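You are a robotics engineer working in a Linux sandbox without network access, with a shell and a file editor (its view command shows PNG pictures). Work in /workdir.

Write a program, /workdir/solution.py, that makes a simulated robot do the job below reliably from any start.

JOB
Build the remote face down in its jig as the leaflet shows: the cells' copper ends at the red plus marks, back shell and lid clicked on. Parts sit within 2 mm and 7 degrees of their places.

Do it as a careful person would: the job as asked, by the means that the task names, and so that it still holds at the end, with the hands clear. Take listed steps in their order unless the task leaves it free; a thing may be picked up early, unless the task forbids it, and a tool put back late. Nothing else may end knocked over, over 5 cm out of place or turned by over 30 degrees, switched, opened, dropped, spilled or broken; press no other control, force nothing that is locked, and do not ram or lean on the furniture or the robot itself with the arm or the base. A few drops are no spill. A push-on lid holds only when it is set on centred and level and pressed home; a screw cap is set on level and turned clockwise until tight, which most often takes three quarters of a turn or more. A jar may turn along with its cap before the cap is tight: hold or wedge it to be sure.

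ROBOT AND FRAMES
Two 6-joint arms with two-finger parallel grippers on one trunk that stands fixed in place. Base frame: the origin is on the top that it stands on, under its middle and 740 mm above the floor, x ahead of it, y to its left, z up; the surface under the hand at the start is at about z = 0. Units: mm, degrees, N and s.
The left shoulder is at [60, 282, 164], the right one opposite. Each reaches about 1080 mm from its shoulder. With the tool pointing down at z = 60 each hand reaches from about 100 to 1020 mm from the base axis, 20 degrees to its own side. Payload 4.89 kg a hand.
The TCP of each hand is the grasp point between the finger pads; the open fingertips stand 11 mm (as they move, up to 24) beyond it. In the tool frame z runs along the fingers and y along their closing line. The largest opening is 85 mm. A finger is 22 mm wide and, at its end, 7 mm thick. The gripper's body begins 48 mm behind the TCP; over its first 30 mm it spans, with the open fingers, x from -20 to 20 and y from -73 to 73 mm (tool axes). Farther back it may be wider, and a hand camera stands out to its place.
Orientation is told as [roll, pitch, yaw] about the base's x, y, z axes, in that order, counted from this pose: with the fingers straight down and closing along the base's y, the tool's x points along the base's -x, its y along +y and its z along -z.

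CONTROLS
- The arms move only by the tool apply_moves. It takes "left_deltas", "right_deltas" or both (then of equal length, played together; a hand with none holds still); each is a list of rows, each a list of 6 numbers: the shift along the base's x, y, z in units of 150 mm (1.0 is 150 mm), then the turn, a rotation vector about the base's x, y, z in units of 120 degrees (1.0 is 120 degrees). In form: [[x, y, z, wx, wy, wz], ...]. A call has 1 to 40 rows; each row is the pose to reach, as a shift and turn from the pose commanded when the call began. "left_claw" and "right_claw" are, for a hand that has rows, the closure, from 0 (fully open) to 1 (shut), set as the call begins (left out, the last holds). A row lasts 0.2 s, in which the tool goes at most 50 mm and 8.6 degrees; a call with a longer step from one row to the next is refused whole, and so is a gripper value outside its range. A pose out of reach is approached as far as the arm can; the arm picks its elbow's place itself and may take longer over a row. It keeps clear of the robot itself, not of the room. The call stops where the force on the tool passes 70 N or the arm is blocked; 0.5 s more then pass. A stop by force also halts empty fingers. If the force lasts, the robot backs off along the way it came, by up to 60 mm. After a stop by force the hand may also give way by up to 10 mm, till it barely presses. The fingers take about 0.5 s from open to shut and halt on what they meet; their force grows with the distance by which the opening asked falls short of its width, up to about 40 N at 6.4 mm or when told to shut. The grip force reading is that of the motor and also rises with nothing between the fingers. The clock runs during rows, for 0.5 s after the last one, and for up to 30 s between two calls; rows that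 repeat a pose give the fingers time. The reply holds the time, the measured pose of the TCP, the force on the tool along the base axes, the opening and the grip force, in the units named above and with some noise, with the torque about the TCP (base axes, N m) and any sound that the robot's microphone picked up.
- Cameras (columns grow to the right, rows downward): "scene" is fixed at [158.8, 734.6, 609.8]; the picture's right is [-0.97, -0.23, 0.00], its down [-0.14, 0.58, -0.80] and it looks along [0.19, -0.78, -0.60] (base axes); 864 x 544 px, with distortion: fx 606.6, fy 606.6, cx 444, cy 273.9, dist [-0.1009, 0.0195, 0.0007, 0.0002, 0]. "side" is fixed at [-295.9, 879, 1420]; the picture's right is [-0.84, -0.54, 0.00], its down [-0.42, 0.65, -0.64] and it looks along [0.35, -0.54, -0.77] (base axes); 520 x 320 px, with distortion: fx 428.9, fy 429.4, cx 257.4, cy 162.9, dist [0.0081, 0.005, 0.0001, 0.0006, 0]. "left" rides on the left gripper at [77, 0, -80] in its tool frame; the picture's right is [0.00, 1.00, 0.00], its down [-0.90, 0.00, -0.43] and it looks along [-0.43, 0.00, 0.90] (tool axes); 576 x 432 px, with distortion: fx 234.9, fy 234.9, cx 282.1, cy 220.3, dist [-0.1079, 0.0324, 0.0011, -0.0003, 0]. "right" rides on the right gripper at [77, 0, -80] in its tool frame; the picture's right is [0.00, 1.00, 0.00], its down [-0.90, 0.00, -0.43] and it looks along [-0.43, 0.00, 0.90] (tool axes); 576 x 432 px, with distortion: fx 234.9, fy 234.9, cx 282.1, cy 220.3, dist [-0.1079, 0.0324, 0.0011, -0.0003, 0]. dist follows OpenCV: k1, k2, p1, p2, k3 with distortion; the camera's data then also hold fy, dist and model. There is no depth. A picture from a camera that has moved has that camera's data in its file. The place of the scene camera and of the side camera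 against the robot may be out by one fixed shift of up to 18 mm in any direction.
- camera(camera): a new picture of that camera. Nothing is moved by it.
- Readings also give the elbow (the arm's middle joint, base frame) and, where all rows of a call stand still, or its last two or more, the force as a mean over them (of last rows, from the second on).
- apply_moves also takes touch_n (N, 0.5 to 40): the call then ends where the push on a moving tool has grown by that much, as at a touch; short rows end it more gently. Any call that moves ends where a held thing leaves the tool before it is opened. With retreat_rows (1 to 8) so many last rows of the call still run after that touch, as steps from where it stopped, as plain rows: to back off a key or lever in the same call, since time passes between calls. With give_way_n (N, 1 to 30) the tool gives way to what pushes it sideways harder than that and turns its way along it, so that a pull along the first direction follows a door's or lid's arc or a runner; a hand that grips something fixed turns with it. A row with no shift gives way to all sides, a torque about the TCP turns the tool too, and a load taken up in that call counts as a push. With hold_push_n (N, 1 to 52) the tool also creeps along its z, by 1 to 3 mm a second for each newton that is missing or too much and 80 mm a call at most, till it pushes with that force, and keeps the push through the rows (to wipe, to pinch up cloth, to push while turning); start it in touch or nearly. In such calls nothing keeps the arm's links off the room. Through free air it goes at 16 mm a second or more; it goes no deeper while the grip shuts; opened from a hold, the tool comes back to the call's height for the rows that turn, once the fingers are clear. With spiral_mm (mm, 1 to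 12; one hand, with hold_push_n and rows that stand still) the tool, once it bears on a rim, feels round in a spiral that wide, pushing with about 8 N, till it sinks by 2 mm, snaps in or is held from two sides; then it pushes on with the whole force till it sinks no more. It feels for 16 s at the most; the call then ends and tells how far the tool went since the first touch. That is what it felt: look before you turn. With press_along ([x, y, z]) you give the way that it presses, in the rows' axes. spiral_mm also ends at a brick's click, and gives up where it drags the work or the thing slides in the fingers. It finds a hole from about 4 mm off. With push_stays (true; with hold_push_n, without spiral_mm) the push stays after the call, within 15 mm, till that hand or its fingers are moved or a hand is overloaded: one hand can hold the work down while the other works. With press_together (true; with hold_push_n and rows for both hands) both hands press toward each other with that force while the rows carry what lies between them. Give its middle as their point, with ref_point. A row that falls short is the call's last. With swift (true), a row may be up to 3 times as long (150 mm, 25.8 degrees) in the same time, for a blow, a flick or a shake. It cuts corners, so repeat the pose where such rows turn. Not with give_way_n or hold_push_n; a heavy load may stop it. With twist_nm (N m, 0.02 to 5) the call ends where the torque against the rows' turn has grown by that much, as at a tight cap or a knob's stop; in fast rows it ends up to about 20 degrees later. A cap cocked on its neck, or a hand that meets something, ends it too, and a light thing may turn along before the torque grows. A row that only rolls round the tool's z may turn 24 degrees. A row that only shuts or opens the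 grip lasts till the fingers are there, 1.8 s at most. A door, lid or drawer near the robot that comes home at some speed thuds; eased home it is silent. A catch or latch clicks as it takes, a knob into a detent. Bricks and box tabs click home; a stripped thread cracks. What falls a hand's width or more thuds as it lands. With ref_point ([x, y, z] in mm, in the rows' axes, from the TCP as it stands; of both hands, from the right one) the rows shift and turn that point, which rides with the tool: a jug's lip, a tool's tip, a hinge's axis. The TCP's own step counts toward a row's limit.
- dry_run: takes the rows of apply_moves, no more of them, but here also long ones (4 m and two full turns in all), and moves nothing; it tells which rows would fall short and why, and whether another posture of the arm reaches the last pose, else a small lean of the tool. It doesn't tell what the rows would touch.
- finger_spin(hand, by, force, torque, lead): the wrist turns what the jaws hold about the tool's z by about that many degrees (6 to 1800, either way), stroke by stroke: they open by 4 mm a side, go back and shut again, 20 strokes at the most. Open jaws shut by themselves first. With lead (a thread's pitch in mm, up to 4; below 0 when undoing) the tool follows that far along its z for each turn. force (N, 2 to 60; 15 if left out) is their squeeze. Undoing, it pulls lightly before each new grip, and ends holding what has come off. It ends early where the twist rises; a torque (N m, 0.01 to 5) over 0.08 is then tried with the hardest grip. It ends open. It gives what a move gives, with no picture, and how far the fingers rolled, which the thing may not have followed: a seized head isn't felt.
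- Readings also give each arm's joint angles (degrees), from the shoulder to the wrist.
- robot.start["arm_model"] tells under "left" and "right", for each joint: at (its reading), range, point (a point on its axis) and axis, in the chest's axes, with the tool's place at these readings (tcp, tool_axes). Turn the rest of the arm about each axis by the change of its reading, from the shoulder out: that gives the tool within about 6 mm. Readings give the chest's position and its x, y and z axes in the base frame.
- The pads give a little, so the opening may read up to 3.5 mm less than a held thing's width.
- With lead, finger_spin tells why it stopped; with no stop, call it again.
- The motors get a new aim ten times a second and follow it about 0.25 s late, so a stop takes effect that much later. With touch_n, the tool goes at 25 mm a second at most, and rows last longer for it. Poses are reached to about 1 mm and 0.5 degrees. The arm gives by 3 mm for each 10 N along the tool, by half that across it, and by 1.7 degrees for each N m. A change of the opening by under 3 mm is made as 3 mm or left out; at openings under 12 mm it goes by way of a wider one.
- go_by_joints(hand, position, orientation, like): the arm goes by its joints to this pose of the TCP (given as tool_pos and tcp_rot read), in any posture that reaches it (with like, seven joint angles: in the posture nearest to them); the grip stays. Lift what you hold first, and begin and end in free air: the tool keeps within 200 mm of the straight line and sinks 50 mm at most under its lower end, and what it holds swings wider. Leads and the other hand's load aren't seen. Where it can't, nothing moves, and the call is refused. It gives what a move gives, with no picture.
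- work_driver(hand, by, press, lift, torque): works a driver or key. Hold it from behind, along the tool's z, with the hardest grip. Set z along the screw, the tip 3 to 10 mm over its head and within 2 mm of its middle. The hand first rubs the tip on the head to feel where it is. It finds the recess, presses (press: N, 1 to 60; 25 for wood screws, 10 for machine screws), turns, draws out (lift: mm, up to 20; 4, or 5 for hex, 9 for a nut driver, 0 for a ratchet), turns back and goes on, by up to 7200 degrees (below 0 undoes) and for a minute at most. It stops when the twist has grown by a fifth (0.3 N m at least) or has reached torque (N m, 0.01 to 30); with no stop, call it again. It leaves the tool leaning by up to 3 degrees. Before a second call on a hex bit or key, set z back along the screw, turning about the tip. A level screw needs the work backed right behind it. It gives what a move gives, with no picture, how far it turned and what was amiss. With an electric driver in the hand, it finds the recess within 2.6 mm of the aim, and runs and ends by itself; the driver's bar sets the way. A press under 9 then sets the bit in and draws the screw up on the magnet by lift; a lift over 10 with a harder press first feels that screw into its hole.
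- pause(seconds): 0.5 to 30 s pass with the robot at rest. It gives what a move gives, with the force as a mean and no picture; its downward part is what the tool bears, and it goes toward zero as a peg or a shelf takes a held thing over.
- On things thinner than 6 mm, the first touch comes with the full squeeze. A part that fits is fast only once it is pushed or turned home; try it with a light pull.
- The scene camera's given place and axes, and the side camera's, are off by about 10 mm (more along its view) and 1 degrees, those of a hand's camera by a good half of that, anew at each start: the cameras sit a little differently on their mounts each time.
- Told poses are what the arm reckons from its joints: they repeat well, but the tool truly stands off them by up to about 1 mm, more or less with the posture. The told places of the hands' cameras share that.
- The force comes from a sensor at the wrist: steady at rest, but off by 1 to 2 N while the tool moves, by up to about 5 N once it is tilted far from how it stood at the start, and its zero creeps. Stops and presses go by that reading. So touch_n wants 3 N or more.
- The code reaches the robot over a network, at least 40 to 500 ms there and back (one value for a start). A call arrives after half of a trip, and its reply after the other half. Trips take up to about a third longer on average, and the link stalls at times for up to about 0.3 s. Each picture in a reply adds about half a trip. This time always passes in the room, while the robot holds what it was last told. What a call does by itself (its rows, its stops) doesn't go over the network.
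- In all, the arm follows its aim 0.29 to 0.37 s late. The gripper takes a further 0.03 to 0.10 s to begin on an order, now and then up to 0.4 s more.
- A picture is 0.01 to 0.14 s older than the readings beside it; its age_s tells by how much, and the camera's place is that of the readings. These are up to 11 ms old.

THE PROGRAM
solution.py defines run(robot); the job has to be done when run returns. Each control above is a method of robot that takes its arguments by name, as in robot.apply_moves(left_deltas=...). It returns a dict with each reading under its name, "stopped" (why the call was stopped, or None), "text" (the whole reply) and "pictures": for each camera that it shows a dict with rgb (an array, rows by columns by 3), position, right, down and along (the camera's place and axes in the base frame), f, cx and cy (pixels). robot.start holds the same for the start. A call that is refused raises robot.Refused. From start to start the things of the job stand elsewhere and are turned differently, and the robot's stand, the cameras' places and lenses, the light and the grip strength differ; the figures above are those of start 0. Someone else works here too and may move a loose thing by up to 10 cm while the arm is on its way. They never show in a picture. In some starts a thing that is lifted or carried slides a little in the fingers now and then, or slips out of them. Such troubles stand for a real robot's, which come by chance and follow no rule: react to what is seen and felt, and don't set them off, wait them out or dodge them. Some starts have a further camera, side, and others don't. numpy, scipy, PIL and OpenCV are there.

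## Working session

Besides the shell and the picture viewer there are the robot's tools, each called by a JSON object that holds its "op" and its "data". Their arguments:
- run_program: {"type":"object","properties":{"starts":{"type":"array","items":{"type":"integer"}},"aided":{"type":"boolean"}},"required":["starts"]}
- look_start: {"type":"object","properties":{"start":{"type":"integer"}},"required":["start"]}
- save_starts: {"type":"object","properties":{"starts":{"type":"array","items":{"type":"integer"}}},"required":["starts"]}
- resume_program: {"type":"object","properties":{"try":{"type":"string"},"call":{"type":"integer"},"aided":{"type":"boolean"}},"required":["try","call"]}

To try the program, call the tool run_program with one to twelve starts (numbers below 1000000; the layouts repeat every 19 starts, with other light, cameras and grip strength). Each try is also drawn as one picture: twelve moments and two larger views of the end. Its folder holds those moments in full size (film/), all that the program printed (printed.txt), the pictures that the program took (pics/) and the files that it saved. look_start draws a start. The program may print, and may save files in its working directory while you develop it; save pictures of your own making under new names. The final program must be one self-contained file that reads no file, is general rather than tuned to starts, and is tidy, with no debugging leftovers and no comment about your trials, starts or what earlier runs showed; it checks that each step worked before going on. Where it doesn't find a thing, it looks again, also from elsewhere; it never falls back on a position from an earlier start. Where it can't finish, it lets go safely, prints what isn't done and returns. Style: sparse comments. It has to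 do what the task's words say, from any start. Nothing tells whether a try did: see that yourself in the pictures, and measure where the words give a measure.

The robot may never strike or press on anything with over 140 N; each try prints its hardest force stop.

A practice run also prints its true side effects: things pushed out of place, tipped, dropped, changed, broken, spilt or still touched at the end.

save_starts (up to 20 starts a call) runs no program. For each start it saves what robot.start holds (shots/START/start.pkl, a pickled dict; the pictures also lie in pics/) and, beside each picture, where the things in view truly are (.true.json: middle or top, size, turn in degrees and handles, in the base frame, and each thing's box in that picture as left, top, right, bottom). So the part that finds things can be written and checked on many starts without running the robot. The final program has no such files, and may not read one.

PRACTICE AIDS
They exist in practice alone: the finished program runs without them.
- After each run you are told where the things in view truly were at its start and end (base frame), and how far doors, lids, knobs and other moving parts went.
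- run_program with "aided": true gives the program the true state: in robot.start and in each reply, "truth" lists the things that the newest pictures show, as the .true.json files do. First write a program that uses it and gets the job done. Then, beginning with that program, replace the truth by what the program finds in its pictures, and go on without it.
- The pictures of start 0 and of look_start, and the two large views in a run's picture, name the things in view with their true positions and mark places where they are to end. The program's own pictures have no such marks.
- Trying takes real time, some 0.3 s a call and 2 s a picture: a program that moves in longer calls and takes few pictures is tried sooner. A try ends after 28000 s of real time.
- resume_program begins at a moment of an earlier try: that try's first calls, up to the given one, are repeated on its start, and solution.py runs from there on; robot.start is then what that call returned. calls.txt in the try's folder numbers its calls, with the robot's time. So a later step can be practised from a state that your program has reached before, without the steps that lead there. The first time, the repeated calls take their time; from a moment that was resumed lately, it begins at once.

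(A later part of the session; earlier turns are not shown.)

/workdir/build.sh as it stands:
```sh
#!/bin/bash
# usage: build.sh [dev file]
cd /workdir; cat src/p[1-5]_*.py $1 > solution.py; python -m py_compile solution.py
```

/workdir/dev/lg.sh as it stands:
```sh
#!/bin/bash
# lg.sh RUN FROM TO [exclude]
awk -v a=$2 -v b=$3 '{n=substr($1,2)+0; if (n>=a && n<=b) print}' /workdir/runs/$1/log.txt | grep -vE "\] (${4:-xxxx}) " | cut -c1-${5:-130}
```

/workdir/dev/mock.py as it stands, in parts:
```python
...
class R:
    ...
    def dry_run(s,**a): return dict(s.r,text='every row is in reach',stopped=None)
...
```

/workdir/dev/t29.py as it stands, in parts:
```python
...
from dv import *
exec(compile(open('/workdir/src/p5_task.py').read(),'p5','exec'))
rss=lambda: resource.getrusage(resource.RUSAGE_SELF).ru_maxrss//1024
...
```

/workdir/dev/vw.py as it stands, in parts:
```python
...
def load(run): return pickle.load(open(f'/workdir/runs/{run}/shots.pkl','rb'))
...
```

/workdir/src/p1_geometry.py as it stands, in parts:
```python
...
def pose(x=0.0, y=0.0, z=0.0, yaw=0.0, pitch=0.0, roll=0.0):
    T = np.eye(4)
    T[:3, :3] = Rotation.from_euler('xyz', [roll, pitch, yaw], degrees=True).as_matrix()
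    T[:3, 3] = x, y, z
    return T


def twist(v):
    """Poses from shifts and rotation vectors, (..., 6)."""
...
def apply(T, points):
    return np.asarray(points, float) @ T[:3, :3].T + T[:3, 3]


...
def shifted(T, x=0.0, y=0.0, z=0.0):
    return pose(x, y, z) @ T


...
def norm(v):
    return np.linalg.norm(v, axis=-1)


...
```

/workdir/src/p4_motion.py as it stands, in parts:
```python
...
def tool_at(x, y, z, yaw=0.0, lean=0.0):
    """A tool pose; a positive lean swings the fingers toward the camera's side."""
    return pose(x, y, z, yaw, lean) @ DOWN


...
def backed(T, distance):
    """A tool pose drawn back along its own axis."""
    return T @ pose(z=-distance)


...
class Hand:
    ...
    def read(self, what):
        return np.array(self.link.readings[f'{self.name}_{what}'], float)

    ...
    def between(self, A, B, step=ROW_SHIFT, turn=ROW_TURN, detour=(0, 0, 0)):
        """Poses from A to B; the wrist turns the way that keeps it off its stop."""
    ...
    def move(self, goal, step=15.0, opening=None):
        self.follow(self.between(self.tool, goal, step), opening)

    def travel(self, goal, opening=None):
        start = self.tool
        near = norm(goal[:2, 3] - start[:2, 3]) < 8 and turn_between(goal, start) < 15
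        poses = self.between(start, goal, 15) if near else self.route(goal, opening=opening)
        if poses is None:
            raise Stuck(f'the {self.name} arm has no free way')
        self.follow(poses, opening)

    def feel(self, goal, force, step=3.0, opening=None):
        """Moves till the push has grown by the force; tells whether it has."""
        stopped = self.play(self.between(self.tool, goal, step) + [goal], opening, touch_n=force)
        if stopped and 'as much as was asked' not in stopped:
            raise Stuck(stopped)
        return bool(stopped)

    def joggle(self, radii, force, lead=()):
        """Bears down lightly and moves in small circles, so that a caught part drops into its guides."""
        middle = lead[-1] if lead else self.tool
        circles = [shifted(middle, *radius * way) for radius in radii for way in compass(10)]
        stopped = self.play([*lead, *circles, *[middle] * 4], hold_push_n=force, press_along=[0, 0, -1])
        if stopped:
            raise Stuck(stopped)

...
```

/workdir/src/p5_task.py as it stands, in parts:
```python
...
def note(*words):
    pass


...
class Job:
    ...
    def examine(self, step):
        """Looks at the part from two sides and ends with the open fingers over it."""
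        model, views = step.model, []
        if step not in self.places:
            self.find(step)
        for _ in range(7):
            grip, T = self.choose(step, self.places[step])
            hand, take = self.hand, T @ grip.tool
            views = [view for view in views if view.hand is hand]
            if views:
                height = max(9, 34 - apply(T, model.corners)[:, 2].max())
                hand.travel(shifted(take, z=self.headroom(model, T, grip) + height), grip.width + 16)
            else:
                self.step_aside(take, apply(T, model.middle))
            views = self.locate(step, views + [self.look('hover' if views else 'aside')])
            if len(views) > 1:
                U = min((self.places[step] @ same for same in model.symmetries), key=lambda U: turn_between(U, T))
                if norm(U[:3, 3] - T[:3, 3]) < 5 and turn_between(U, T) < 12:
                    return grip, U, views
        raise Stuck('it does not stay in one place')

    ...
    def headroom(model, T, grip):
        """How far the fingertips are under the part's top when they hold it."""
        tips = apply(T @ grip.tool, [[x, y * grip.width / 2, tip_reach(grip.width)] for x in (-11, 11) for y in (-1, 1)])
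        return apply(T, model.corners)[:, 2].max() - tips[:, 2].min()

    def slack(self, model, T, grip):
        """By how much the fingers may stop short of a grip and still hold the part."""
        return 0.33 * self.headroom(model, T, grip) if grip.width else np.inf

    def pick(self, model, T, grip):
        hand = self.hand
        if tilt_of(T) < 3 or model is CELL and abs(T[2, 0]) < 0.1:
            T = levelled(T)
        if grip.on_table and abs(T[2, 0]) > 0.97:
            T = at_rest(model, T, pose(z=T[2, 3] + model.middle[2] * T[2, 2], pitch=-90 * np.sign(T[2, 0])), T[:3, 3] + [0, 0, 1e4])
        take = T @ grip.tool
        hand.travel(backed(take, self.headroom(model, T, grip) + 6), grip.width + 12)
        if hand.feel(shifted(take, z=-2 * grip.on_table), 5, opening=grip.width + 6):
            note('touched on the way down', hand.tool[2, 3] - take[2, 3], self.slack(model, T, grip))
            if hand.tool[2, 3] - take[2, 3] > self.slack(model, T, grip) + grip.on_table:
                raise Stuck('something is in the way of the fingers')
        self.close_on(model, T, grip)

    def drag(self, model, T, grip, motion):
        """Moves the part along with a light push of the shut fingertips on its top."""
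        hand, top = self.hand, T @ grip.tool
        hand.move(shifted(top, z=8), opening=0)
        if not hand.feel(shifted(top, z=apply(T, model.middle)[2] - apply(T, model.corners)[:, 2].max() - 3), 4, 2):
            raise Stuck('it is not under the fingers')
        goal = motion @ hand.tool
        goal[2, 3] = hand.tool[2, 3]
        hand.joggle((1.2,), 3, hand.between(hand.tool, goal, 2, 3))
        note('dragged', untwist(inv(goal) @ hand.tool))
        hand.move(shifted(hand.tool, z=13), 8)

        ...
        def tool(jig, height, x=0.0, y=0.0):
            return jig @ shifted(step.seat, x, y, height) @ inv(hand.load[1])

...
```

View /workdir/tmp/a.png

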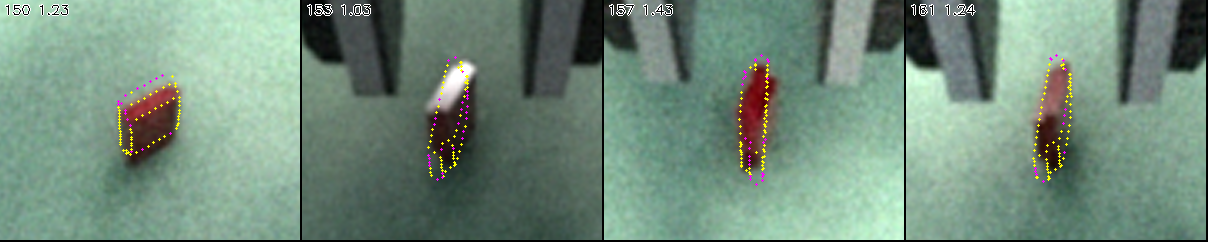

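```bash
cd /workdir && cat > dev/sub.py <<'E'
def sub(p, pairs):
    s=open('/workdir/'+p).read()
    for a,b in pairs:
        assert s.count(a)==1,(p,a,s.count(a))
        s=s.replace(a,b)
    open('/workdir/'+p,'w').write(s)
def cut(p,a,b):
    s=open('/workdir/'+p).read(); i=s.index(a); return s[i:s.index(b,i)]
E
python - <<'E'
import sys; sys.path.insert(0,'dev')
from sub import *
sub('src/p5_task.py',[
("""                height = max(9, 34 - apply(T, model.corners)[:, 2].max())
                hand.travel(shifted(take, z=self.headroom(model, T, grip) + height), grip.width + 16)
""","""                hand.travel(self.over(model, T, grip), grip.width + 16)
"""),
("    def slack(self",'''    def over(self, model, T, grip):
        """The tool pose from which the fingers come down on the part."""
        return shifted(T @ grip.tool, z=self.headroom(model, T, grip) + max(9, 36 - apply(T, model.corners)[:, 2].max()))

    def slack(self'''),
("        hand.travel(backed(take, self.headroom(model, T, grip) + 6), grip.width + 12)\n","        hand.travel(self.over(model, T, grip), grip.width + 12)\n"),
("        hand.move(shifted(top, z=8), opening=0)\n","        hand.travel(self.over(model, T, grip), 0)\n"),
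])
E
cat > dev/x5.py <<'E'

# practice only: let go of carried parts at random moments, to exercise the recovery
_play = Hand.play; DROPS = {}; RNG = [None]
def play(self, poses, opening=None, **options):
    job = JOB[0]
    if RNG[0] is None: RNG[0] = np.random.default_rng(int(abs(job.left.tool[0, 3]) * 1000 + abs(job.right.tool[1, 3]) * 77))
    rng = RNG[0]; k = len(job.placed)
    if self.load and not self.other.load and not options and len(poses) > 5 and k < 10 and DROPS.get(k, 0) < 1 and norm(poses[-1][:2, 3] - self.tool[:2, 3]) > 30:
        DROPS[k] = DROPS.get(k, 0) + 1
        path = np.array([T[:3, 3] for T in poses]); left = np.r_[np.cumsum(norm(np.diff(path, axis=0))[::-1])[::-1], 0]
        want = rng.uniform(0, 110) if rng.random() < 0.55 else rng.uniform(0, left[0])
        i = max(1, int(abs(left - want).argmin()))
        _play(self, poses[:i + 1], opening)
        lean = twist(np.r_[rng.uniform(-8, 8, 2), 0, rng.normal(size=2) * (7 if self.grip.width < 6 else 1.5), 0])
        T = self.tool; U = pose(*T[:3, 3]) @ lean @ pose(*-T[:3, 3]) @ T
        if T[2, 3] > 60: _play(self, self.between(T, U))
        note('DROP', self.tool @ self.load[1], 'left', left[i])
        _play(self, [self.tool] * 2, self.grip.width + 5)
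        _play(self, [self.tool] * 2, max(0, self.grip.width - self.grip.squeeze))
        return 'the held thing left the tool (practice)'
    return _play(self, poses, opening, **options)
Hand.play = play
E
./build.sh && python dev/mock.py 1 0.1 015_start9 && ./build.sh "dev/aid.py dev/x5.py"
```

```text
== display | == power button | TROUBLE it does not sit in its place | TROUBLE force | == key mat | == red window | == circuit board | == back shell | == contact plate | TROUBLE the fingers did not get it | == cell | TROUBLE the fingers did not get it | TROUBLE it does not sit in its place | TROUBLE force | == cell | TROUBLE the fingers did not get it | == battery lid | calls 301 20 s
```

```bash
cd /workdir && cat > dev/x6.py <<'E'

def experiment(job):
    hand = job.left
    hand.move(shifted(hand.tool, z=max(0.0, 340 - hand.tool[2, 3])), 40)
    hand.move(tool_at(420, 120, 300), 40)
    hand.move(tool_at(430, 120, 60, 0, -15), 30, opening=0)
    print(hand.feel(tool_at(430, 120, 15, 0, -15), 4, 2), hand.tool[:3, 3])
    goal = shifted(hand.tool, 0, 20)
    hand.joggle((1.2,), 3, hand.between(hand.tool, goal, 2, 3))
    print(hand.tool[:3, 3] - goal[:3, 3], hand.read('ft_force'))
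    hand.move(shifted(hand.tool, z=40))
    try: print(job.link.robot.dry_run(left_deltas=[[0.1, 0, 0, 0, 0, 0]], left_claw=0.5)['text'])
    except Exception as e: print('REF', e)
E
./build.sh "dev/aid.py dev/x6.py"
```

```text
(no output)
```

{"op": "run_program", "data": {"starts": [0], "aided": true}}

```text
start 0: the program ran to its end; ended at 19 s after 7 calls; force stops 0; side effects: none; picture: runs/019_start0/film.png
truly, at the start (base frame, mm): display middle [301.0, 211.0, 19.0], turned -56.0 degrees; key mat middle [258.0, 274.0, 20.0], turned -56.0 degrees; orange power button middle [221.0, 328.0, 21.0], turned -56.0 degrees; red window middle [440.0, 88.0, 6.0], turned -94.0 degrees; circuit board middle [345.0, 280.0, 22.0], turned -56.0 degrees; contact plate middle [140.0, -91.0, 5.0], turned 159.0 degrees; small black cell middle [216.0, -332.0, 19.0], turned -83.0 degrees; small black cell middle [226.0, -416.0, 19.0], turned -83.0 degrees; back shell middle [288.0, -298.0, 19.0], turned -83.0 degrees; battery lid middle [409.0, -425.0, 6.0], turned -156.0 degrees; leaflet middle [613.0, -26.0, 133.0], turned -86.0 degrees; left parts board middle [306.0, 265.0, 9.0], turned -56.0 degrees
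truly, at the end (base frame, mm): display middle [301.0, 211.0, 19.0], turned -56.0 degrees; key mat middle [258.0, 274.0, 20.0], turned -56.0 degrees; orange power button middle [221.0, 328.0, 21.0], turned -56.0 degrees; red window middle [440.0, 88.0, 6.0], turned -94.0 degrees; circuit board middle [345.0, 280.0, 22.0], turned -56.0 degrees; contact plate middle [140.0, -91.0, 5.0], turned 159.0 degrees; small black cell middle [216.0, -332.0, 19.0], turned -83.0 degrees; small black cell middle [226.0, -416.0, 19.0], turned -83.0 degrees; back shell middle [288.0, -298.0, 19.0], turned -83.0 degrees; battery lid middle [409.0, -425.0, 6.0], turned -156.0 degrees; left parts board middle [306.0, 265.0, 9.0], turned -56.0 degrees; leaflet middle [613.0, -26.0, 133.0], turned -86.0 degrees; front shell middle [278.0, -45.0, 14.0], turned -90.0 degrees
True [430.6 119.6  25.5]
[-0.1 -0.4  0.3] [-0.8 -2.   3.4]
every row is in reach
```

```bash
cd /workdir && ./build.sh "dev/aid.py dev/x5.py"
```

```text
(no output)
```

{"op": "run_program", "data": {"starts": [22,29,30,32,34,36,28,31], "aided": true}}

```text
start 22: the program ran to its end; ended at 626 s after 339 calls; force stops 0; side effects: none; picture: runs/020_start22/film.png
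truly, at the start (base frame, mm): display middle [188.0, 248.0, 19.0], turned -89.0 degrees; key mat middle [187.0, 325.0, 20.0], turned -89.0 degrees; orange power button middle [186.0, 390.0, 21.0], turned -89.0 degrees; red window middle [419.0, 367.0, 6.0], turned -7.0 degrees; circuit board middle [262.0, 281.0, 22.0], turned -89.0 degrees; contact plate middle [390.0, -11.0, 5.0], turned -104.0 degrees; small black cell middle [302.0, -195.0, 19.0], turned -90.0 degrees; small black cell middle [302.0, -280.0, 19.0], turned -90.0 degrees; back shell middle [438.0, -251.0, 15.0], turned -78.0 degrees; battery lid middle [446.0, -405.0, 6.0], turned -69.0 degrees; leaflet middle [580.0, 100.0, 133.0], turned -104.0 degrees; right parts board middle [338.0, -215.0, 14.0], turned -90.0 degrees; left parts board middle [222.0, 290.0, 9.0], turned -89.0 degrees
truly, at the end (base frame, mm): display middle [278.0, 10.0, 13.0], turned -90.0 degrees; key mat middle [187.0, 325.0, 20.0], turned -89.0 degrees; orange power button middle [295.0, 92.0, 15.0], turned -180.0 degrees; red window middle [419.0, 367.0, 6.0], turned -7.0 degrees; circuit board middle [262.0, 281.0, 22.0], turned -89.0 degrees; contact plate middle [390.0, -11.0, 5.0], turned -104.0 degrees; small black cell middle [302.0, -195.0, 19.0], turned -90.0 degrees; small black cell middle [302.0, -280.0, 19.0], turned -90.0 degrees; back shell middle [438.0, -251.0, 15.0], turned -78.0 degrees; battery lid middle [446.0, -405.0, 6.0], turned -69.0 degrees
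Not done (power button: something is in the way of the fingers): power button, key mat, red window, circuit board, back shell, contact plate, cell, cell, battery lid

start 29: the program ran to its end; ended at 1057 s after 655 calls; force stops 0; side effects: none; picture: runs/020_start29/film.png
truly, at the start (base frame, mm): display middle [283.0, 167.0, 19.0], turned -90.0 degrees; key mat middle [282.0, 244.0, 20.0], turned -90.0 degrees; orange power button middle [282.0, 309.0, 21.0], turned -90.0 degrees; red window middle [208.0, -50.0, 6.0], turned 100.0 degrees; circuit board middle [357.0, 200.0, 22.0], turned -90.0 degrees; contact plate middle [396.0, -263.0, 5.0], turned 171.0 degrees; small black cell middle [203.0, -333.0, 19.0], turned -82.0 degrees; small black cell middle [215.0, -418.0, 19.0], turned -82.0 degrees; back shell middle [275.0, -299.0, 19.0], turned -82.0 degrees; battery lid middle [567.0, -413.0, 6.0], turned -140.0 degrees; leaflet middle [585.0, -11.0, 133.0], turned -91.0 degrees; left parts board middle [317.0, 209.0, 9.0], turned -90.0 degrees
truly, at the end (base frame, mm): display middle [278.0, -90.0, 13.0], turned -90.0 degrees; key mat middle [278.0, -14.0, 11.0], turned -90.0 degrees; orange power button middle [278.0, -54.0, 12.0], turned 90.0 degrees; circuit board middle [277.0, -44.0, 21.0], turned -90.0 degrees; contact plate middle [278.0, 23.0, 26.0], turned 90.0 degrees; small black cell middle [268.0, -1.0, 26.0], turned 90.0 degrees; small black cell middle [288.0, -2.0, 26.0], turned -90.0 degrees; back shell middle [278.0, -45.0, 23.0], turned -90.0 degrees; battery lid middle [278.0, 1.0, 28.0], turned -90.0 degrees

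start 30: the program ran to its end; ended at 2065 s after 2049 calls; force stops 0; side effects: w remote cell0 on the floor; picture: runs/020_start30/film.png
truly, at the start (base frame, mm): display middle [291.0, 277.0, 19.0], turned -114.0 degrees; key mat middle [323.0, 347.0, 20.0], turned -114.0 degrees; orange power button middle [350.0, 406.0, 21.0], turned -114.0 degrees; red window middle [166.0, 54.0, 6.0], turned 103.0 degrees; circuit board middle [373.0, 275.0, 22.0], turned -114.0 degrees; contact plate middle [434.0, -150.0, 5.0], turned 114.0 degrees; small black cell middle [272.0, -236.0, 19.0], turned -96.0 degrees; small black cell middle [263.0, -320.0, 19.0], turned -96.0 degrees; back shell middle [350.0, -219.0, 19.0], turned -96.0 degrees; battery lid middle [548.0, -307.0, 6.0], turned -97.0 degrees; leaflet middle [577.0, -24.0, 133.0], turned -89.0 degrees; left parts board middle [341.0, 301.0, 9.0], turned -114.0 degrees; front shell middle [278.0, 5.0, 14.0], turned -90.0 degrees; right parts board middle [306.0, -259.0, 14.0], turned -96.0 degrees
truly, at the end (base frame, mm): display middle [279.0, -41.0, 13.0], turned -90.0 degrees; key mat middle [278.0, 36.0, 11.0], turned -90.0 degrees; circuit board middle [278.0, 5.0, 21.0], turned -90.0 degrees; contact plate middle [279.0, 73.0, 26.0], turned 90.0 degrees; small black cell middle [288.0, 49.0, 26.0], turned -90.0 degrees; back shell middle [278.0, 5.0, 23.0], turned -90.0 degrees; battery lid middle [548.0, -307.0, 6.0], turned -97.0 degrees
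Not done (cell: it is nowhere to be seen): cell, battery lid

start 32: the program ran to its end; ended at 2235 s after 1443 calls; force stops 0; side effects: none; picture: runs/020_start32/film.png
truly, at the start (base frame, mm): display middle [235.0, 194.0, 19.0], turned -88.0 degrees; key mat middle [233.0, 271.0, 20.0], turned -88.0 degrees; orange power button middle [231.0, 336.0, 21.0], turned -88.0 degrees; red window middle [378.0, -12.0, 6.0], turned 23.0 degrees; circuit board middle [309.0, 228.0, 22.0], turned -88.0 degrees; small black cell middle [219.0, -295.0, 19.0], turned -95.0 degrees; small black cell middle [212.0, -380.0, 19.0], turned -95.0 degrees; back shell middle [297.0, -277.0, 19.0], turned -95.0 degrees; battery lid middle [440.0, -308.0, 6.0], turned -1.0 degrees; leaflet middle [553.0, 11.0, 133.0], turned -99.0 degrees; right parts board middle [253.0, -318.0, 14.0], turned -95.0 degrees; front shell middle [228.0, 5.0, 14.0], turned -90.0 degrees
truly, at the end (base frame, mm): display middle [227.0, -40.0, 13.0], turned -90.0 degrees; key mat middle [228.0, 37.0, 11.0], turned -90.0 degrees; orange power button middle [228.0, -4.0, 12.0], turned -90.0 degrees; circuit board middle [238.0, 7.0, 28.0], turned -90.0 degrees; small black cell middle [219.0, -295.0, 19.0], turned -95.0 degrees; small black cell middle [212.0, -380.0, 19.0], turned -95.0 degrees; back shell middle [276.0, -46.0, 25.0], turned -89.0 degrees; battery lid middle [440.0, -308.0, 6.0], turned -1.0 degrees
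Not done (back shell: it is nowhere to be seen): back shell, contact plate, cell, cell, battery lid

start 34: the program ran to its end; ended at 799 s after 460 calls; force stops 0; side effects: none; picture: runs/020_start34/film.png
truly, at the start (base frame, mm): display middle [186.0, 232.0, 19.0], turned -87.0 degrees; key mat middle [182.0, 309.0, 20.0], turned -87.0 degrees; orange power button middle [179.0, 374.0, 21.0], turned -87.0 degrees; red window middle [319.0, -170.0, 6.0], turned 96.0 degrees; circuit board middle [259.0, 268.0, 22.0], turned -87.0 degrees; contact plate middle [435.0, -33.0, 5.0], turned 112.0 degrees; small black cell middle [258.0, -332.0, 19.0], turned -71.0 degrees; small black cell middle [285.0, -412.0, 19.0], turned -71.0 degrees; back shell middle [321.0, -284.0, 19.0], turned -71.0 degrees; battery lid middle [407.0, -454.0, 10.0], turned 55.0 degrees; leaflet middle [577.0, -41.0, 133.0], turned -89.0 degrees; left parts board middle [219.0, 275.0, 9.0], turned -87.0 degrees
truly, at the end (base frame, mm): display middle [228.0, -90.0, 13.0], turned -90.0 degrees; key mat middle [228.0, -14.0, 11.0], turned -90.0 degrees; orange power button middle [228.0, -54.0, 12.0], turned 92.0 degrees; red window middle [408.0, 67.0, 2.0], turned 102.0 degrees; circuit board middle [259.0, 268.0, 22.0], turned -87.0 degrees; contact plate middle [435.0, -33.0, 5.0], turned 112.0 degrees; small black cell middle [258.0, -332.0, 19.0], turned -71.0 degrees; small black cell middle [285.0, -412.0, 19.0], turned -71.0 degrees; back shell middle [321.0, -284.0, 19.0], turned -71.0 degrees; battery lid middle [407.0, -454.0, 10.0], turned 55.0 degrees
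Not done (red window: the fingers did not get it): red window, circuit board, back shell, contact plate, cell, cell, battery lid

start 36: the program ran to its end; ended at 1877 s after 1195 calls; force stops 1, the hardest at 70 N; side effects: none; picture: runs/020_start36/film.png
truly, at the start (base frame, mm): display middle [254.0, 166.0, 19.0], turned -100.0 degrees; key mat middle [268.0, 242.0, 20.0], turned -100.0 degrees; orange power button middle [279.0, 306.0, 21.0], turned -100.0 degrees; red window middle [392.0, 31.0, 6.0], turned -6.0 degrees; circuit board middle [334.0, 185.0, 22.0], turned -100.0 degrees; contact plate middle [369.0, -140.0, 5.0], turned 177.0 degrees; small black cell middle [261.0, -332.0, 19.0], turned -59.0 degrees; small black cell middle [306.0, -404.0, 19.0], turned -59.0 degrees; back shell middle [362.0, -290.0, 19.0], turned -170.0 degrees; battery lid middle [438.0, -471.0, 6.0], turned -16.0 degrees; leaflet middle [614.0, -110.0, 133.0], turned -86.0 degrees; left parts board middle [296.0, 201.0, 9.0], turned -100.0 degrees; right parts board middle [302.0, -330.0, 14.0], turned -59.0 degrees
truly, at the end (base frame, mm): display middle [279.0, -90.0, 13.0], turned -90.0 degrees; key mat middle [278.0, -14.0, 11.0], turned -90.0 degrees; orange power button middle [278.0, -54.0, 12.0], turned -90.0 degrees; circuit board middle [279.0, -45.0, 21.0], turned -90.0 degrees; contact plate middle [279.0, 24.0, 26.0], turned -90.0 degrees; small black cell middle [288.0, -1.0, 26.0], turned -91.0 degrees; small black cell middle [269.0, -1.0, 26.0], turned 90.0 degrees; back shell middle [279.0, -45.0, 23.0], turned -90.0 degrees; battery lid middle [405.0, -87.0, 6.0], turned 91.0 degrees
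Not done (battery lid: it does not go in): battery lid

start 28: the program ran to its end; ended at 490 s after 317 calls; force stops 0; side effects: none; picture: runs/020_start28/film.png
truly, at the start (base frame, mm): display middle [220.0, 239.0, 19.0], turned -101.0 degrees; key mat middle [234.0, 315.0, 20.0], turned -101.0 degrees; orange power button middle [246.0, 378.0, 21.0], turned -101.0 degrees; red window middle [305.0, 402.0, 2.0], turned -59.0 degrees; circuit board middle [299.0, 257.0, 22.0], turned -101.0 degrees; contact plate middle [263.0, 117.0, 5.0], turned 86.0 degrees; small black cell middle [246.0, -318.0, 19.0], turned -69.0 degrees; small black cell middle [276.0, -397.0, 19.0], turned -69.0 degrees; back shell middle [308.0, -268.0, 19.0], turned -69.0 degrees; battery lid middle [504.0, -424.0, 6.0], turned -22.0 degrees; leaflet middle [563.0, -90.0, 133.0], turned -88.0 degrees; front shell middle [278.0, -45.0, 14.0], turned -90.0 degrees
truly, at the end (base frame, mm): display middle [279.0, -90.0, 13.0], turned -90.0 degrees; key mat middle [234.0, 315.0, 20.0], turned -101.0 degrees; orange power button middle [246.0, 378.0, 21.0], turned -101.0 degrees; red window middle [305.0, 402.0, 2.0], turned -59.0 degrees; circuit board middle [299.0, 257.0, 22.0], turned -101.0 degrees; contact plate middle [263.0, 117.0, 5.0], turned 86.0 degrees; small black cell middle [246.0, -318.0, 19.0], turned -69.0 degrees; small black cell middle [276.0, -397.0, 19.0], turned -69.0 degrees; back shell middle [308.0, -268.0, 19.0], turned -69.0 degrees; battery lid middle [504.0, -424.0, 6.0], turned -22.0 degrees
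Not done (display: the fingers did not get it): display, power button, key mat, red window, circuit board, back shell, contact plate, cell, cell, battery lid

start 31: the program ran to its end; ended at 504 s after 329 calls; force stops 0; side effects: none; picture: runs/020_start31/film.png
truly, at the start (base frame, mm): display middle [223.0, 167.0, 19.0], turned -100.0 degrees; key mat middle [236.0, 243.0, 20.0], turned -100.0 degrees; orange power button middle [247.0, 307.0, 21.0], turned -100.0 degrees; red window middle [328.0, 59.0, 2.0], turned 93.0 degrees; circuit board middle [303.0, 186.0, 22.0], turned -100.0 degrees; contact plate middle [168.0, -270.0, 5.0], turned -42.0 degrees; small black cell middle [326.0, -323.0, 19.0], turned -98.0 degrees; small black cell middle [313.0, -407.0, 19.0], turned -98.0 degrees; back shell middle [404.0, -309.0, 19.0], turned -98.0 degrees; battery lid middle [380.0, -579.0, 6.0], turned 104.0 degrees; leaflet middle [596.0, -42.0, 133.0], turned -95.0 degrees; right parts board middle [358.0, -348.0, 14.0], turned -98.0 degrees; left parts board middle [265.0, 202.0, 9.0], turned -100.0 degrees
truly, at the end (base frame, mm): display middle [278.0, -141.0, 13.0], turned -90.0 degrees; key mat middle [236.0, 243.0, 20.0], turned -100.0 degrees; orange power button middle [288.0, -106.0, 15.0], turned 90.0 degrees; red window middle [328.0, 59.0, 2.0], turned -49.0 degrees; circuit board middle [303.0, 186.0, 22.0], turned -100.0 degrees; contact plate middle [168.0, -270.0, 5.0], turned -42.0 degrees; small black cell middle [326.0, -323.0, 19.0], turned -98.0 degrees; small black cell middle [313.0, -407.0, 19.0], turned -98.0 degrees; back shell middle [404.0, -309.0, 19.0], turned -98.0 degrees; battery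 lid middle [380.0, -579.0, 6.0], turned 104.0 degrees
Not done (power button: something is in the way of the fingers): power button, key mat, red window, circuit board, back shell, contact plate, cell, cell, battery lid
```

```bash
cd /workdir; cat > dev/tr.sh <<'E'
#!/bin/bash
# tr.sh RUN : troubles only
grep -E "\] (==|DROP|TROUBLE|STOP|GAVE|  true trouble|drag |Trace)" /workdir/runs/$1/log.txt | sed -E 's/\(wall.*//; s/  */ /g; s/something is in the way of the fingers/IN WAY/; s/the held thing left the tool.*/SLIP/' | cut -c1-${2:-75} | awk '{printf "%s%s", ($2=="=="?"\n":" | "), $0} END{print ""}'
E
chmod +x dev/tr.sh; for s in 29 30; do dev/tr.sh 020_start$s | cut -c1-900; done; dev/lg.sh 020_start28 54 150 "seen|joint|jig|held" | cut -c1-120
```

```text
[72] == display  | [86] DROP <281.5 -57.6 47.1 r1.7 p2.2 y-90.0> left 47.92 | [88] TROUBLE SLIP | [89] true trouble [282.0, -54.0, 16.0] -62.00 10
[118] == power button  | [132] DROP <282.1 101.9 51.5 r0.4 p3.4 y-89.9> left 187.68 | [134] TROUBLE SLIP | [135] true trouble [269.0, 68.0, 4.0] 85.00 0 | [150] TROUBLE IN WAY | [151] true trouble [269.0, 68.0, 4.0] 85.00 0 | [162] TROUBLE IN WAY | [163] true trouble [269.0, 68.0, 4.0] 85.00 0 | [172] drag <-45.0 0.0 0.0 r0.0 p0.0 y0.0>
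[202] == key mat  | [216] DROP <280.4 144.9 50.2 r2.2 p-0.9 y-89.7> left 190.42 | [218] TROUBLE SLIP | [219] true trouble [279.0, 144.0, 16.0] -94.00 14
[245] == red window  | [259] DROP <224.1 -59.6 47.6 r4.0 p9.2 y122.2> left 108.90 | [261] TROUBLE SLIP | [262] true trouble [177.0, -93.0, 2.0] 123.00 90 | [274] STOP stopped in row 2 (left hand): SLIP | [274] TROUBLE the fingers did not get it | [275] true trouble [188.0, -88.0, 2.0] 121.00 90
[317] == circuit board  | [331] DROP <314.1 42.2 47.0 r1.6 p-3.0 y-90.1> left 113.75 | [333] TROUBLE SLIP | [334] true trouble [324.0, 41.0, 17.0] -94.00 10
[360] == back shell  | [374] DROP <271.4 -283.5 52.0 r-1.6 p-0.5 y-83.0> left 252.12 | [376] TROUBLE SLIP | [377] true trouble [271.0, -284.0, 19.0] -83.00 0 | [392] STOP stopped in row 4 (right hand): SLIP | [392] TROUBLE stopped in row 4 (right hand): SLIP | [393] true trouble [272.0, -272.0, 19.0] -83.00 0
[425] == contact plate  | [439] DROP <378.0 -200.7 47.9 r-6.6 p-11.8 y-27.0> left 252.43 | [441] TROUBLE SLIP | [442] true trouble [378.0, -200.0, 5.0] 153.00 0
[468] == cell  | [488] DROP <229.4 -353.4 51.9 r-0.7 p0.1 y-83.7> left 362.42 | [490] TROUBLE SLIP | [491] true trouble [203.0, -333.0, 19.0] -82.00 10 | [509] STOP stopped in row 12 (left hand): SLIP | [509] TROUBLE stopped in row 12 (left hand): SLIP | [510] true trouble [264.0, -141.0, 11.0] 171.00 58 | [525] drag <-41.6 -17.2 0.0 r0.0 p0.0 y0.0>
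[555] == cell  | [570] DROP <247.0 -70.4 52.1 r0.5 p1.3 y50.3> left 86.61 | [572] TROUBLE SLIP | [573] true trouble [226.0, -65.0, 8.0] -11.00 102
[607] == battery lid  | [622] DROP <493.7 -349.1 50.9 r-0.9 p-0.8 y-133.2> left 445.47 | [624] TROUBLE SLIP | [625] true trouble [481.0, -341.0, 6.0] -134.00 0
[655] == end 

[54] == display  | [68] DROP <289.0 87.8 47.4 r-0.6 p-1.0 y-100.4> left 160.05 | [70] TROUBLE SLIP | [71] true trouble [293.0, 122.0, 6.0] -82.00 11
[97] == power button  | [112] DROP <276.9 11.0 51.4 r1.3 p-3.7 y-91.3> left 52.19 | [114] TROUBLE SLIP | [115] true trouble [277.0, 10.0, 15.0] -93.00 0
[143] == key mat  | [157] DROP <273.7 32.2 49.8 r-1.5 p1.3 y-89.8> left 26.61 | [159] TROUBLE SLIP | [160] true trouble [275.0, 33.0, 14.0] -87.00 0
[179] == red window  | [190] STOP stopped in row 7 (left hand): SLIP | [190] TROUBLE stopped in row 7 (left hand): SLIP | [191] true trouble [182.0, -3.0, 2.0] 106.00 90 | [210] DROP <212.6 -4.9 58.9 r-0.1 p-82.8 y-94.5> left 170.66 | [212] TROUBLE SLIP | [213] true trouble [217.0, 5.0, 2.0] 56.00 90 | [238] STOP stopped in row 4 (left hand): SLIP | [238] TROUBLE stopped in row 4 (left hand): SLIP | [239] true trouble [343.0, 64.0, 9.0] 9.00 101
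[284] == circuit board  | [298] DROP <321.3 133.1 47.7 r1.8 p-2.7 y-102.4> left 162.99 | [300] TROUBLE SLIP | [301] true trouble [321.0, 133.0, 17.0] -102.00 4
[327] == back shell  | [341] DROP <288.0 -11.3 50.7 r-0.0 p-2.3 y-90.8> left 45.07 | [343] TROUBLE SLIP | [344] true trouble [285.0, -10.0, 29.0] -97.00 4
[374] == contact plate  | [388] DROP <327.3 7.8 46.6 r5.7 p1.8 y-81.6> left 104.05 | [390] TROUBLE SLIP | [391] true trouble [345.0, 4.0, 2.0] -71.00 90
[436] == cell  | [454] DROP <273.3 -151.7 51.9 r1.1 p0.0 y-93.3> left 217.95 | [456] TROUBLE SLIP | [457] true trouble [267.0, -135.0, 15.0] -94.00 79
[486] == cell  | [505] DROP <272.5 24.0 52.2 r2.8 p-2.0 y74.4> left 33.15 | [507] TROUBLE SLIP | [508] true trouble [288.0, 49.0, 26.0] -90.00 79 | [633] TROUBLE it is nowhere to be seen | [634] true trouble [288.0, 49.0, 26.0] -90.00 79 | [744] TROUBLE it is nowhere to be seen | [745] true trouble [288.0, 49.0, 26.0] -90.00 79 | [855] TROUBLE it is nowhere to be seen | [856] true trouble [288.0, 49.0, 26.0] -90.00 79 | [966] TROUBLE it is nowhere to be seen | [967] true trouble [288.0, 49.0, 26.0] -90.00 79 | [1077] TROUBLE it is nowhere to be seen | [1078] true trouble [288.0, 49.0, 26.0] -90.00 79 | [1188] TROUBLE it is nowhere to be seen | [1189] true trouble [288.0, 49.0, 26.0] -90.00 79 | [1380] TROUBLE it is nowhere to be seen | [1381] true trouble [288.0, 49.0, 26.0] -90.00 79 | [1491] TROUBLE it is nowhere to be seen | [1492] true trouble [288.0, 49.0, 26.0] -90.00 79 | [1602] T
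[2049] == end 
[54] room <563.0 -91.9 0.0 r0.0 p0.0 y-89.2> 564.53 -658.12 743.65
[54] spot back shell 1.90 <307.8 -268.0 12.0 r-0.2 p0.3 y-69.4>
[54] at <308.1 -268.0 12.1 r0.1 p0.1 y-69.4> 1
[54] spot circuit board 1.68 <298.9 257.7 16.2 r-0.3 p0.3 y-100.7>
[54] at <298.9 257.5 16.7 r-0.0 p0.0 y-100.7> 0
[54] spot battery lid 1.85 <504.0 -424.7 2.6 r0.1 p0.0 y-21.7>
[54] at <503.4 -424.8 3.0 r-0.2 p0.1 y-21.9> 2
[54] spot key mat 1.76 <233.5 315.0 19.7 r0.5 p-0.0 y79.4>
[54] at <233.4 315.0 19.6 r0.2 p-0.1 y79.3> 1
[54] spot display 1.55 <217.1 240.4 13.8 r-2.7 p0.4 y-100.9>
[54] at <218.8 239.1 16.9 r-0.3 p-0.0 y-101.1> 0
[54] spot cell 1.66 <275.7 -397.7 18.8 r2.2 p4.1 y-70.0>
[54] at <275.7 -397.9 18.8 r0.0 p0.1 y-69.0> 2
[54] spot cell 1.62 <244.7 -318.3 16.3 r-2.9 p1.1 y-69.6>
[54] at <246.1 -318.2 18.9 r0.0 p-0.0 y-69.9> 2
[54] spot power button 1.69 <247.4 379.6 28.9 r1.7 p-0.3 y78.7>
[54] at <245.7 378.9 20.6 r-0.0 p-0.0 y78.3> 1
[54] spot red window 1.72 <303.9 407.9 -0.1 r-13.3 p-87.0 y108.8>
[54] at <304.7 408.6 2.3 r161.2 p90.0 y76.9> 2
[54] spot contact plate 1.66 <262.2 118.9 -2.4 r1.1 p-1.5 y85.9>
[54] at <262.7 117.6 0.0 r0.0 p-0.1 y85.5> 2
[54] == display (wall 186s, robot 68s)
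[55] chose left 34 0.00 False
[58]   true aside [220.0, 239.0, 19.0] -101.00 0
[58] part <219.6 238.8 17.3 r0.1 p-0.0 y-100.8> 1
[59] chose left 34 0.00 False
[61]   true hover [220.0, 239.0, 19.0] -101.00 0
[61] part <219.3 238.9 17.6 r-0.1 p0.0 y-100.8> 2
[64] grip [-0.4   0.04  0.33  0.4   0.2   0.02] 34.00 16.7 [0.  0.2 0.8]
[68] DROP <273.5 -93.0 47.5 r-0.6 p0.6 y-90.3> left 24.69
[70] TROUBLE the held thing left the tool (practice)
[71]   true trouble [278.0, -92.0, 15.0] -93.00 5
[74] chose left 34 0.00 False
[77]   true aside [278.0, -92.0, 15.0] -93.00 5
[77] part <272.6 -92.3 23.0 r-1.3 p-4.3 y-92.5> 1
[78] chose left 34 0.00 False
[80]   true hover [278.0, -92.0, 15.0] -93.00 5
[80] part <277.3 -88.9 17.1 r0.1 p-0.0 y-90.9> 1
[81] chose left 0.00 0.00 False
[83]   true hover [278.0, -92.0, 15.0] -93.00 5
[83] part <274.5 -91.2 19.5 r-0.9 p-9.5 y-95.6> 1
[84] chose left 34 0.00 False
[86]   true hover [278.0, -92.0, 15.0] -93.00 5
[86] part <277.4 -87.8 17.2 r-0.1 p-0.2 y-93.0> 1
[87] chose left 0.00 0.00 False
[89]   true hover [278.0, -92.0, 15.0] -93.00 5
[89] part <275.9 -90.7 17.0 r0.0 p-0.0 y-91.5> 1
[90] chose left 0.00 0.00 False
[92]   true hover [278.0, -92.0, 15.0] -93.00 5
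[92] part <276.0 -90.6 17.1 r0.1 p-0.1 y-91.1> 2
[95] dragged [-0.34 -0.08  0.3   0.1  -0.1  -0.02]
[99] press 8 True 2.32 [-0.1 -0.4  1.8]
[102]   true pressed [278.0, -93.0, 15.0] -92.00 5
[102] pressed [-1.01 -0.1   0.07  0.74 -0.81  1.59] 0.33
[102] TROUBLE it does not sit in its place
[103]   true trouble [278.0, -93.0, 15.0] -92.00 5
[106] chose left 0.00 0.00 False
[109]   true aside [278.0, -93.0, 15.0] -92.00 5
[109] part <273.6 -96.3 20.3 r-7.5 p3.1 y-90.2> 1
[110] chose left 34 0.00 False
[112]   true hover [278.0, -93.0, 15.0] -92.00 5
[112] part <276.8 -91.4 17.0 r0.1 p-0.1 y-95.2> 1
[113] chose left 34 0.00 False
[115]   true hover [278.0, -93.0, 15.0] -92.00 5
[115] part <278.2 -59.2 17.1 r0.0 p-0.0 y88.6> 1
[116] chose left 34 0.00 False
[119]   true hover [278.0, -93.0, 15.0] -92.00 5
[119] part <278.7 -96.0 17.6 r-0.0 p0.2 y-90.2> 1
[120] chose left 34 0.00 False
[123]   true hover [278.0, -93.0, 15.0] -92.00 5
[123] part <277.2 -88.2 21.9 r-1.9 p-0.6 y-92.6> 1
[124] chose left 34 0.00 False
[126]   true hover [278.0, -93.0, 15.0] -92.00 5
[126] part <277.2 -90.0 17.1 r0.1 p-0.0 y-91.9> 2
[127] chose left 34 0.00 False
[129]   true hover [278.0, -93.0, 15.0] -92.00 5
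[129] part <277.5 -89.7 17.4 r0.1 p-0.2 y-91.5> 3
[132] grip [-0.16 -0.61 -0.32  0.3   0.1   0.31] 30.50 0.0 [0.2 0.1 1. ]
[132] TROUBLE the fingers did not get it
[133]   true trouble [277.0, -93.0, 15.0] -93.00 5
[136] chose left 36 400 False
[139]   true aside [278.0, -93.0, 15.0] -93.00 5
[139] part <277.7 -95.6 16.8 r0.0 p-0.3 y-91.9> 1
[140] chose left 36 400 False
[142]   true hover [278.0, -93.0, 15.0] -93.00 5
[142] part <277.4 -92.7 13.1 r0.1 p-5.3 y-93.0> 2
[144] touched on the way down 4.12 2.52
[144] TROUBLE something is in the way of the fingers
[145]   true trouble [278.0, -92.0, 15.0] -92.00 5
[148] chose left 0.00 0.00 False
```

```bash
cd /workdir && for s in 22 31 34 32 36; do echo "--- $s"; dev/tr.sh 020_start$s 60 | sed 's/true trouble/t/g; s/TROUBLE //g; s/the fingers did not get it/MISS/g' | cut -c1-760; done
```

```text
--- 22

[54] == display  | [69] DROP <270.7 4.5 46.4 r0.1 p0.1 y-90.1> left 24.41 | [71] SLIP | [72] t [284.0, 24.0, 17.0] -118.00 11 | [96] it does not stay in one place | [97] t [284.0, 24.0, 17.0] -118.00 11
[127] == power button  | [149] DROP <259.1 85.1 50.1 r1.3 p0.3 y-90.5> left 73.69 | [151] SLIP | [152] t [289.0, 96.0, 15.0] 163.00 180 | [164] IN WAY | [165] t [289.0, 96.0, 15.0] 163.00 180 | [179] drag <45.0 0.0 0.0 r0.0 p0.0 y0.0> | [192] drag <41.6 -17.2 0.0 r0.0 p0.0 y0.0> | [205] drag <41.6 -17.2 0.0 r0.0 p0.0 y0.0> | [220] IN WAY | [221] t [292.0, 95.0, 15.0] 165.00 180 | [230] drag <45.0 0.0 0.0 r0.0 p0.0 y0.0> | [243] drag <41.6 -17.2 0.0 r0.0 p0.0 y0.0> | [256] drag <45.0 0.0 0.0 r0.0 p0.0 y0.0> | [269] drag <45.0 0.0 0.0 r0.0 p0.0 y0.0> | [282] drag <45.0 0.0 0.0 r0.0 p0.0 y0.0> | [301] drag <45.0 0.0 0.0 r0.0 p0.0 y0.0> | [320] drag <45.0 0.0 0.0 r0.0 p0.0 y0.0> | [333] drag <45.0 0.0 0.0 r0.0 p0.0 y0.0> | [337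] GAVE UP power button: IN 
[339] == end 
--- 31

[54] == display  | [67] STOP stopped in row 11 (left hand): SLIP | [68] DROP <269.8 -91.3 46.9 r-0.5 p-0.1 y-91.7> left 72.41 | [70] SLIP | [71] t [261.0, -62.0, 17.0] -95.00 12
[97] == power button  | [112] DROP <271.2 50.2 51.4 r-1.4 p0.3 y-93.9> left 189.46 | [114] SLIP | [115] t [271.0, 67.0, 4.0] 80.00 180 | [126] IN WAY | [127] t [271.0, 67.0, 4.0] 80.00 180 | [138] IN WAY | [139] t [271.0, 67.0, 4.0] 80.00 180 | [151] drag <31.8 -31.8 0.0 r0.0 p0.0 y0.0> | [181] it does not sit in its place | [182] t [278.0, -107.0, 15.0] 89.00 180 | [201] it does not sit in its place | [202] t [278.0, -106.0, 15.0] 88.00 180 | [213] IN WAY | [214] t [276.0, -106.0, 15.0] 89.00 180 | [236] it does not sit in its place | [237] t [277.0, -106.0, 15.0] 90.00 180 | [253] IN WAY | [254] t [277.0, -106.0, 15.0] 90.00 180 | [263] drag <45.0 0.0 0.0 r0.0 p0.0 y0.0> | [278] IN WAY | [279] t [288.0, -106.0, 15.0] 90.00 180 | [294] drag <45.0 0.
[329] == end 
--- 34

[54] == display  | [69] DROP <190.6 142.6 47.9 r-1.3 p-1.3 y-88.3> left 255.79 | [71] SLIP | [72] t [195.0, 122.0, 2.0] -127.00 0
[98] == power button  | [118] DROP <211.6 109.9 51.6 r-0.8 p-1.6 y-89.7> left 194.50 | [120] SLIP | [121] t [257.0, 142.0, 4.0] 110.00 0 | [132] IN WAY | [133] t [257.0, 142.0, 4.0] 110.00 0 | [144] IN WAY | [145] t [257.0, 142.0, 4.0] 110.00 0 | [154] drag <31.8 -31.8 0.0 r0.0 p0.0 y0.0>
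[184] == key mat  | [198] DROP <215.2 27.0 49.6 r0.9 p1.0 y-90.3> left 72.82 | [200] SLIP | [201] t [215.0, 26.0, 19.0] -90.00 1
[232] == red window  | [246] DROP <295.5 -158.8 48.6 r4.7 p8.0 y137.0> left 104.89 | [248] SLIP | [249] t [296.0, -158.0, 2.0] -2.00 90 | [273] MISS | [274] t [361.0, -5.0, 144.0] -90.00 135 | [288] MISS | [289] t [361.0, -4.0, 142.0] -90.00 135 | [303] MISS | [304] t [360.0, -4.0, 142.0] -90.00 132 | [318] MISS | [319] t [361.0, -4.0, 142.0] -90.00 133 | [333] STOP stopped in row 2 (right hand): SLIP | [333] MISS | [334] t [361.0, -4.0, 142.0] -90.00 134 | [348] MISS | [349] t [361.0, -4.0, 142.0] -90.00 136 | [363] MISS | [364] t [362.0, -3.0, 143.0] -90.00 137 | [378] MISS | [379] t [361.0, -3.0, 143.0] -92.00 133 | [393] MISS | [394] t [361.0, -4.0, 143.0] -92.00 138 | [408] MISS | [409] t [361.0, -3.0, 143.0] -92.00 137 | [423] MISS | [424] t [3
[460] == end 
--- 32

[54] == display  | [68] DROP <224.9 23.1 47.3 r-1.7 p-0.5 y-89.6> left 94.50 | [70] SLIP | [71] t [225.0, 24.0, 13.0] -90.00 0
[97] == power button  | [112] DROP <236.2 170.4 50.4 r-0.6 p-0.8 y-89.4> left 210.47 | [114] SLIP | [115] t [236.0, 172.0, 12.0] -95.00 0
[141] == key mat  | [155] DROP <227.1 228.0 50.5 r2.1 p0.8 y-89.6> left 214.51 | [157] SLIP | [158] t [227.0, 227.0, 19.0] -90.00 4
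[184] == red window  | [198] DROP <285.6 -46.3 48.0 r7.1 p-5.3 y-53.2> left 77.75 | [200] SLIP | [201] t [328.0, -25.0, 2.0] -78.00 90
[243] == circuit board  | [257] DROP <254.3 72.5 47.0 r-0.0 p0.7 y-89.6> left 91.25 | [259] SLIP | [260] t [272.0, 72.0, 17.0] -88.00 13
[286] == back shell  | [300] DROP <249.2 -54.1 51.4 r2.4 p-0.5 y-91.5> left 88.75 | [302] SLIP | [303] t [266.0, -52.0, 19.0] -87.00 23 | [312] drag <41.6 17.2 0.0 r0.0 p0.0 y0.0> | [328] drag <41.6 17.2 0.0 r0.0 p0.0 y0.0> | [347] MISS | [348] t [276.0, -46.0, 25.0] -89.00 90 | [468] it is nowhere to be seen | [469] t [276.0, -46.0, 25.0] -89.00 90 | [576] it is nowhere to be seen | [577] t [276.0, -46.0, 25.0] -89.00 90 | [684] it is nowhere to be seen | [685] t [276.0, -46.0, 25.0] -89.00 90 | [792] it is nowhere to be seen | [793] t [276.0, -46.0, 25.0] -89.00 90 | [900] it is nowhere to be seen | [901] t [276.0, -46.0, 25.0] -89.00 90 | [1008] it is nowhere to be seen | [1009] t [276.0, -46.0, 25.0] -89.00 90 | [1116] it is nowhere to be seen | 
[1443] == end 
--- 36

[54] == display  | [68] DROP <268.7 78.3 47.9 r-0.9 p1.8 y-96.8> left 187.52 | [70] SLIP | [71] t [270.0, 80.0, 10.0] -82.00 0
[97] == power button  | [111] DROP <276.0 233.1 50.7 r-3.0 p0.2 y-98.5> left 321.53 | [113] SLIP | [114] t [266.0, 240.0, 27.0] -96.00 0 | [133] STOP stopped in row 1 (left hand): the force on the to
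[140] == key mat  | [154] DROP <272.4 58.9 49.8 r-1.0 p-0.6 y-93.1> left 95.52 | [156] SLIP | [157] t [272.0, 64.0, 10.0] -97.00 5
[183] == red window  | [197] DROP <377.3 7.8 47.2 r2.9 p-0.5 y-20.4> left 177.81 | [199] SLIP | [200] t [405.0, 31.0, 2.0] -104.00 90
[241] == circuit board  | [255] DROP <289.1 -23.3 47.0 r0.3 p2.0 y-91.2> left 43.94 | [257] SLIP | [258] t [291.0, -25.0, 23.0] -90.00 2
[284] == back shell  | [298] DROP <320.0 -150.1 51.2 r3.0 p-1.8 y-126.7> left 136.9 | [300] SLIP | [301] t [336.0, -161.0, 17.0] -125.00 5
[333] == contact plate  | [348] DROP <374.7 -89.3 87.4 r-1.1 p71.1 y25.2> left 82.07 | [350] SLIP | [351] t [333.0, -112.0, 2.0] 37.00 90 | [360] drag <45.0 0.0 0.0 r0.0 p0.0 y0.0>
[405] == cell  | [423] DROP <290.6 -19.8 52.2 r0.1 p-1.2 y-87.8> left 33.06 | [425] SLIP | [426] t [293.0, -14.0, 34.0] -80.00 22 | [606] it does not stay in one place | [607] t [287.0, -8.0, 32.0] -89.00 58
[633] == cell  | [648] DROP <290.3 -230.7 51.6 r0.4 p-0.9 y3.9> left 243.94 | [650] SLIP | [651] t [289.0, -231.0, 21.0] 4.00 11
[677] == battery lid  | [692] DROP <297.7 -57.6 50.9 r2.4 p1.0 y-79.3> left 87.07 | [694] SLIP | [695] t [360.0, -55.0, 6.0] -73.00 180 | [743] it does not go in | [744] t [405.0, 93.0, 6.0] 90.00 180 | [798] it does not go in | [799] t [405.0, -84.0, 6.0] 90.00 180 | [850] it does not go in | [851] t [405.0, 88.0, 6.0] 90.00 180 | [866] drag <-17.2 -41.6 0.0 r0.0 p0.0 y0.0> | [918] it does not go in | [919] t [406.0, -88.0, 6.0] 90.00 180 | [934] drag <-41.6 -17.2 0.0 r0.0 p0.0 y0.0> | [984] it does not go in | [985] t [404.0, 94.0, 6.0] 91.00 180 | [1000] drag <17.2 -41.6 0.0 r0.0 p0.0 y0.0> | [1058] it does not go in | [1059] t [404.0, -86.0, 6.0] 90.00 180 | [1074] drag <-41.6 -17.2 0.0 r0.0 p0.0 y0.0> | [1131] it does not go in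 | [1132] t [406.0
[1195] == end 
```

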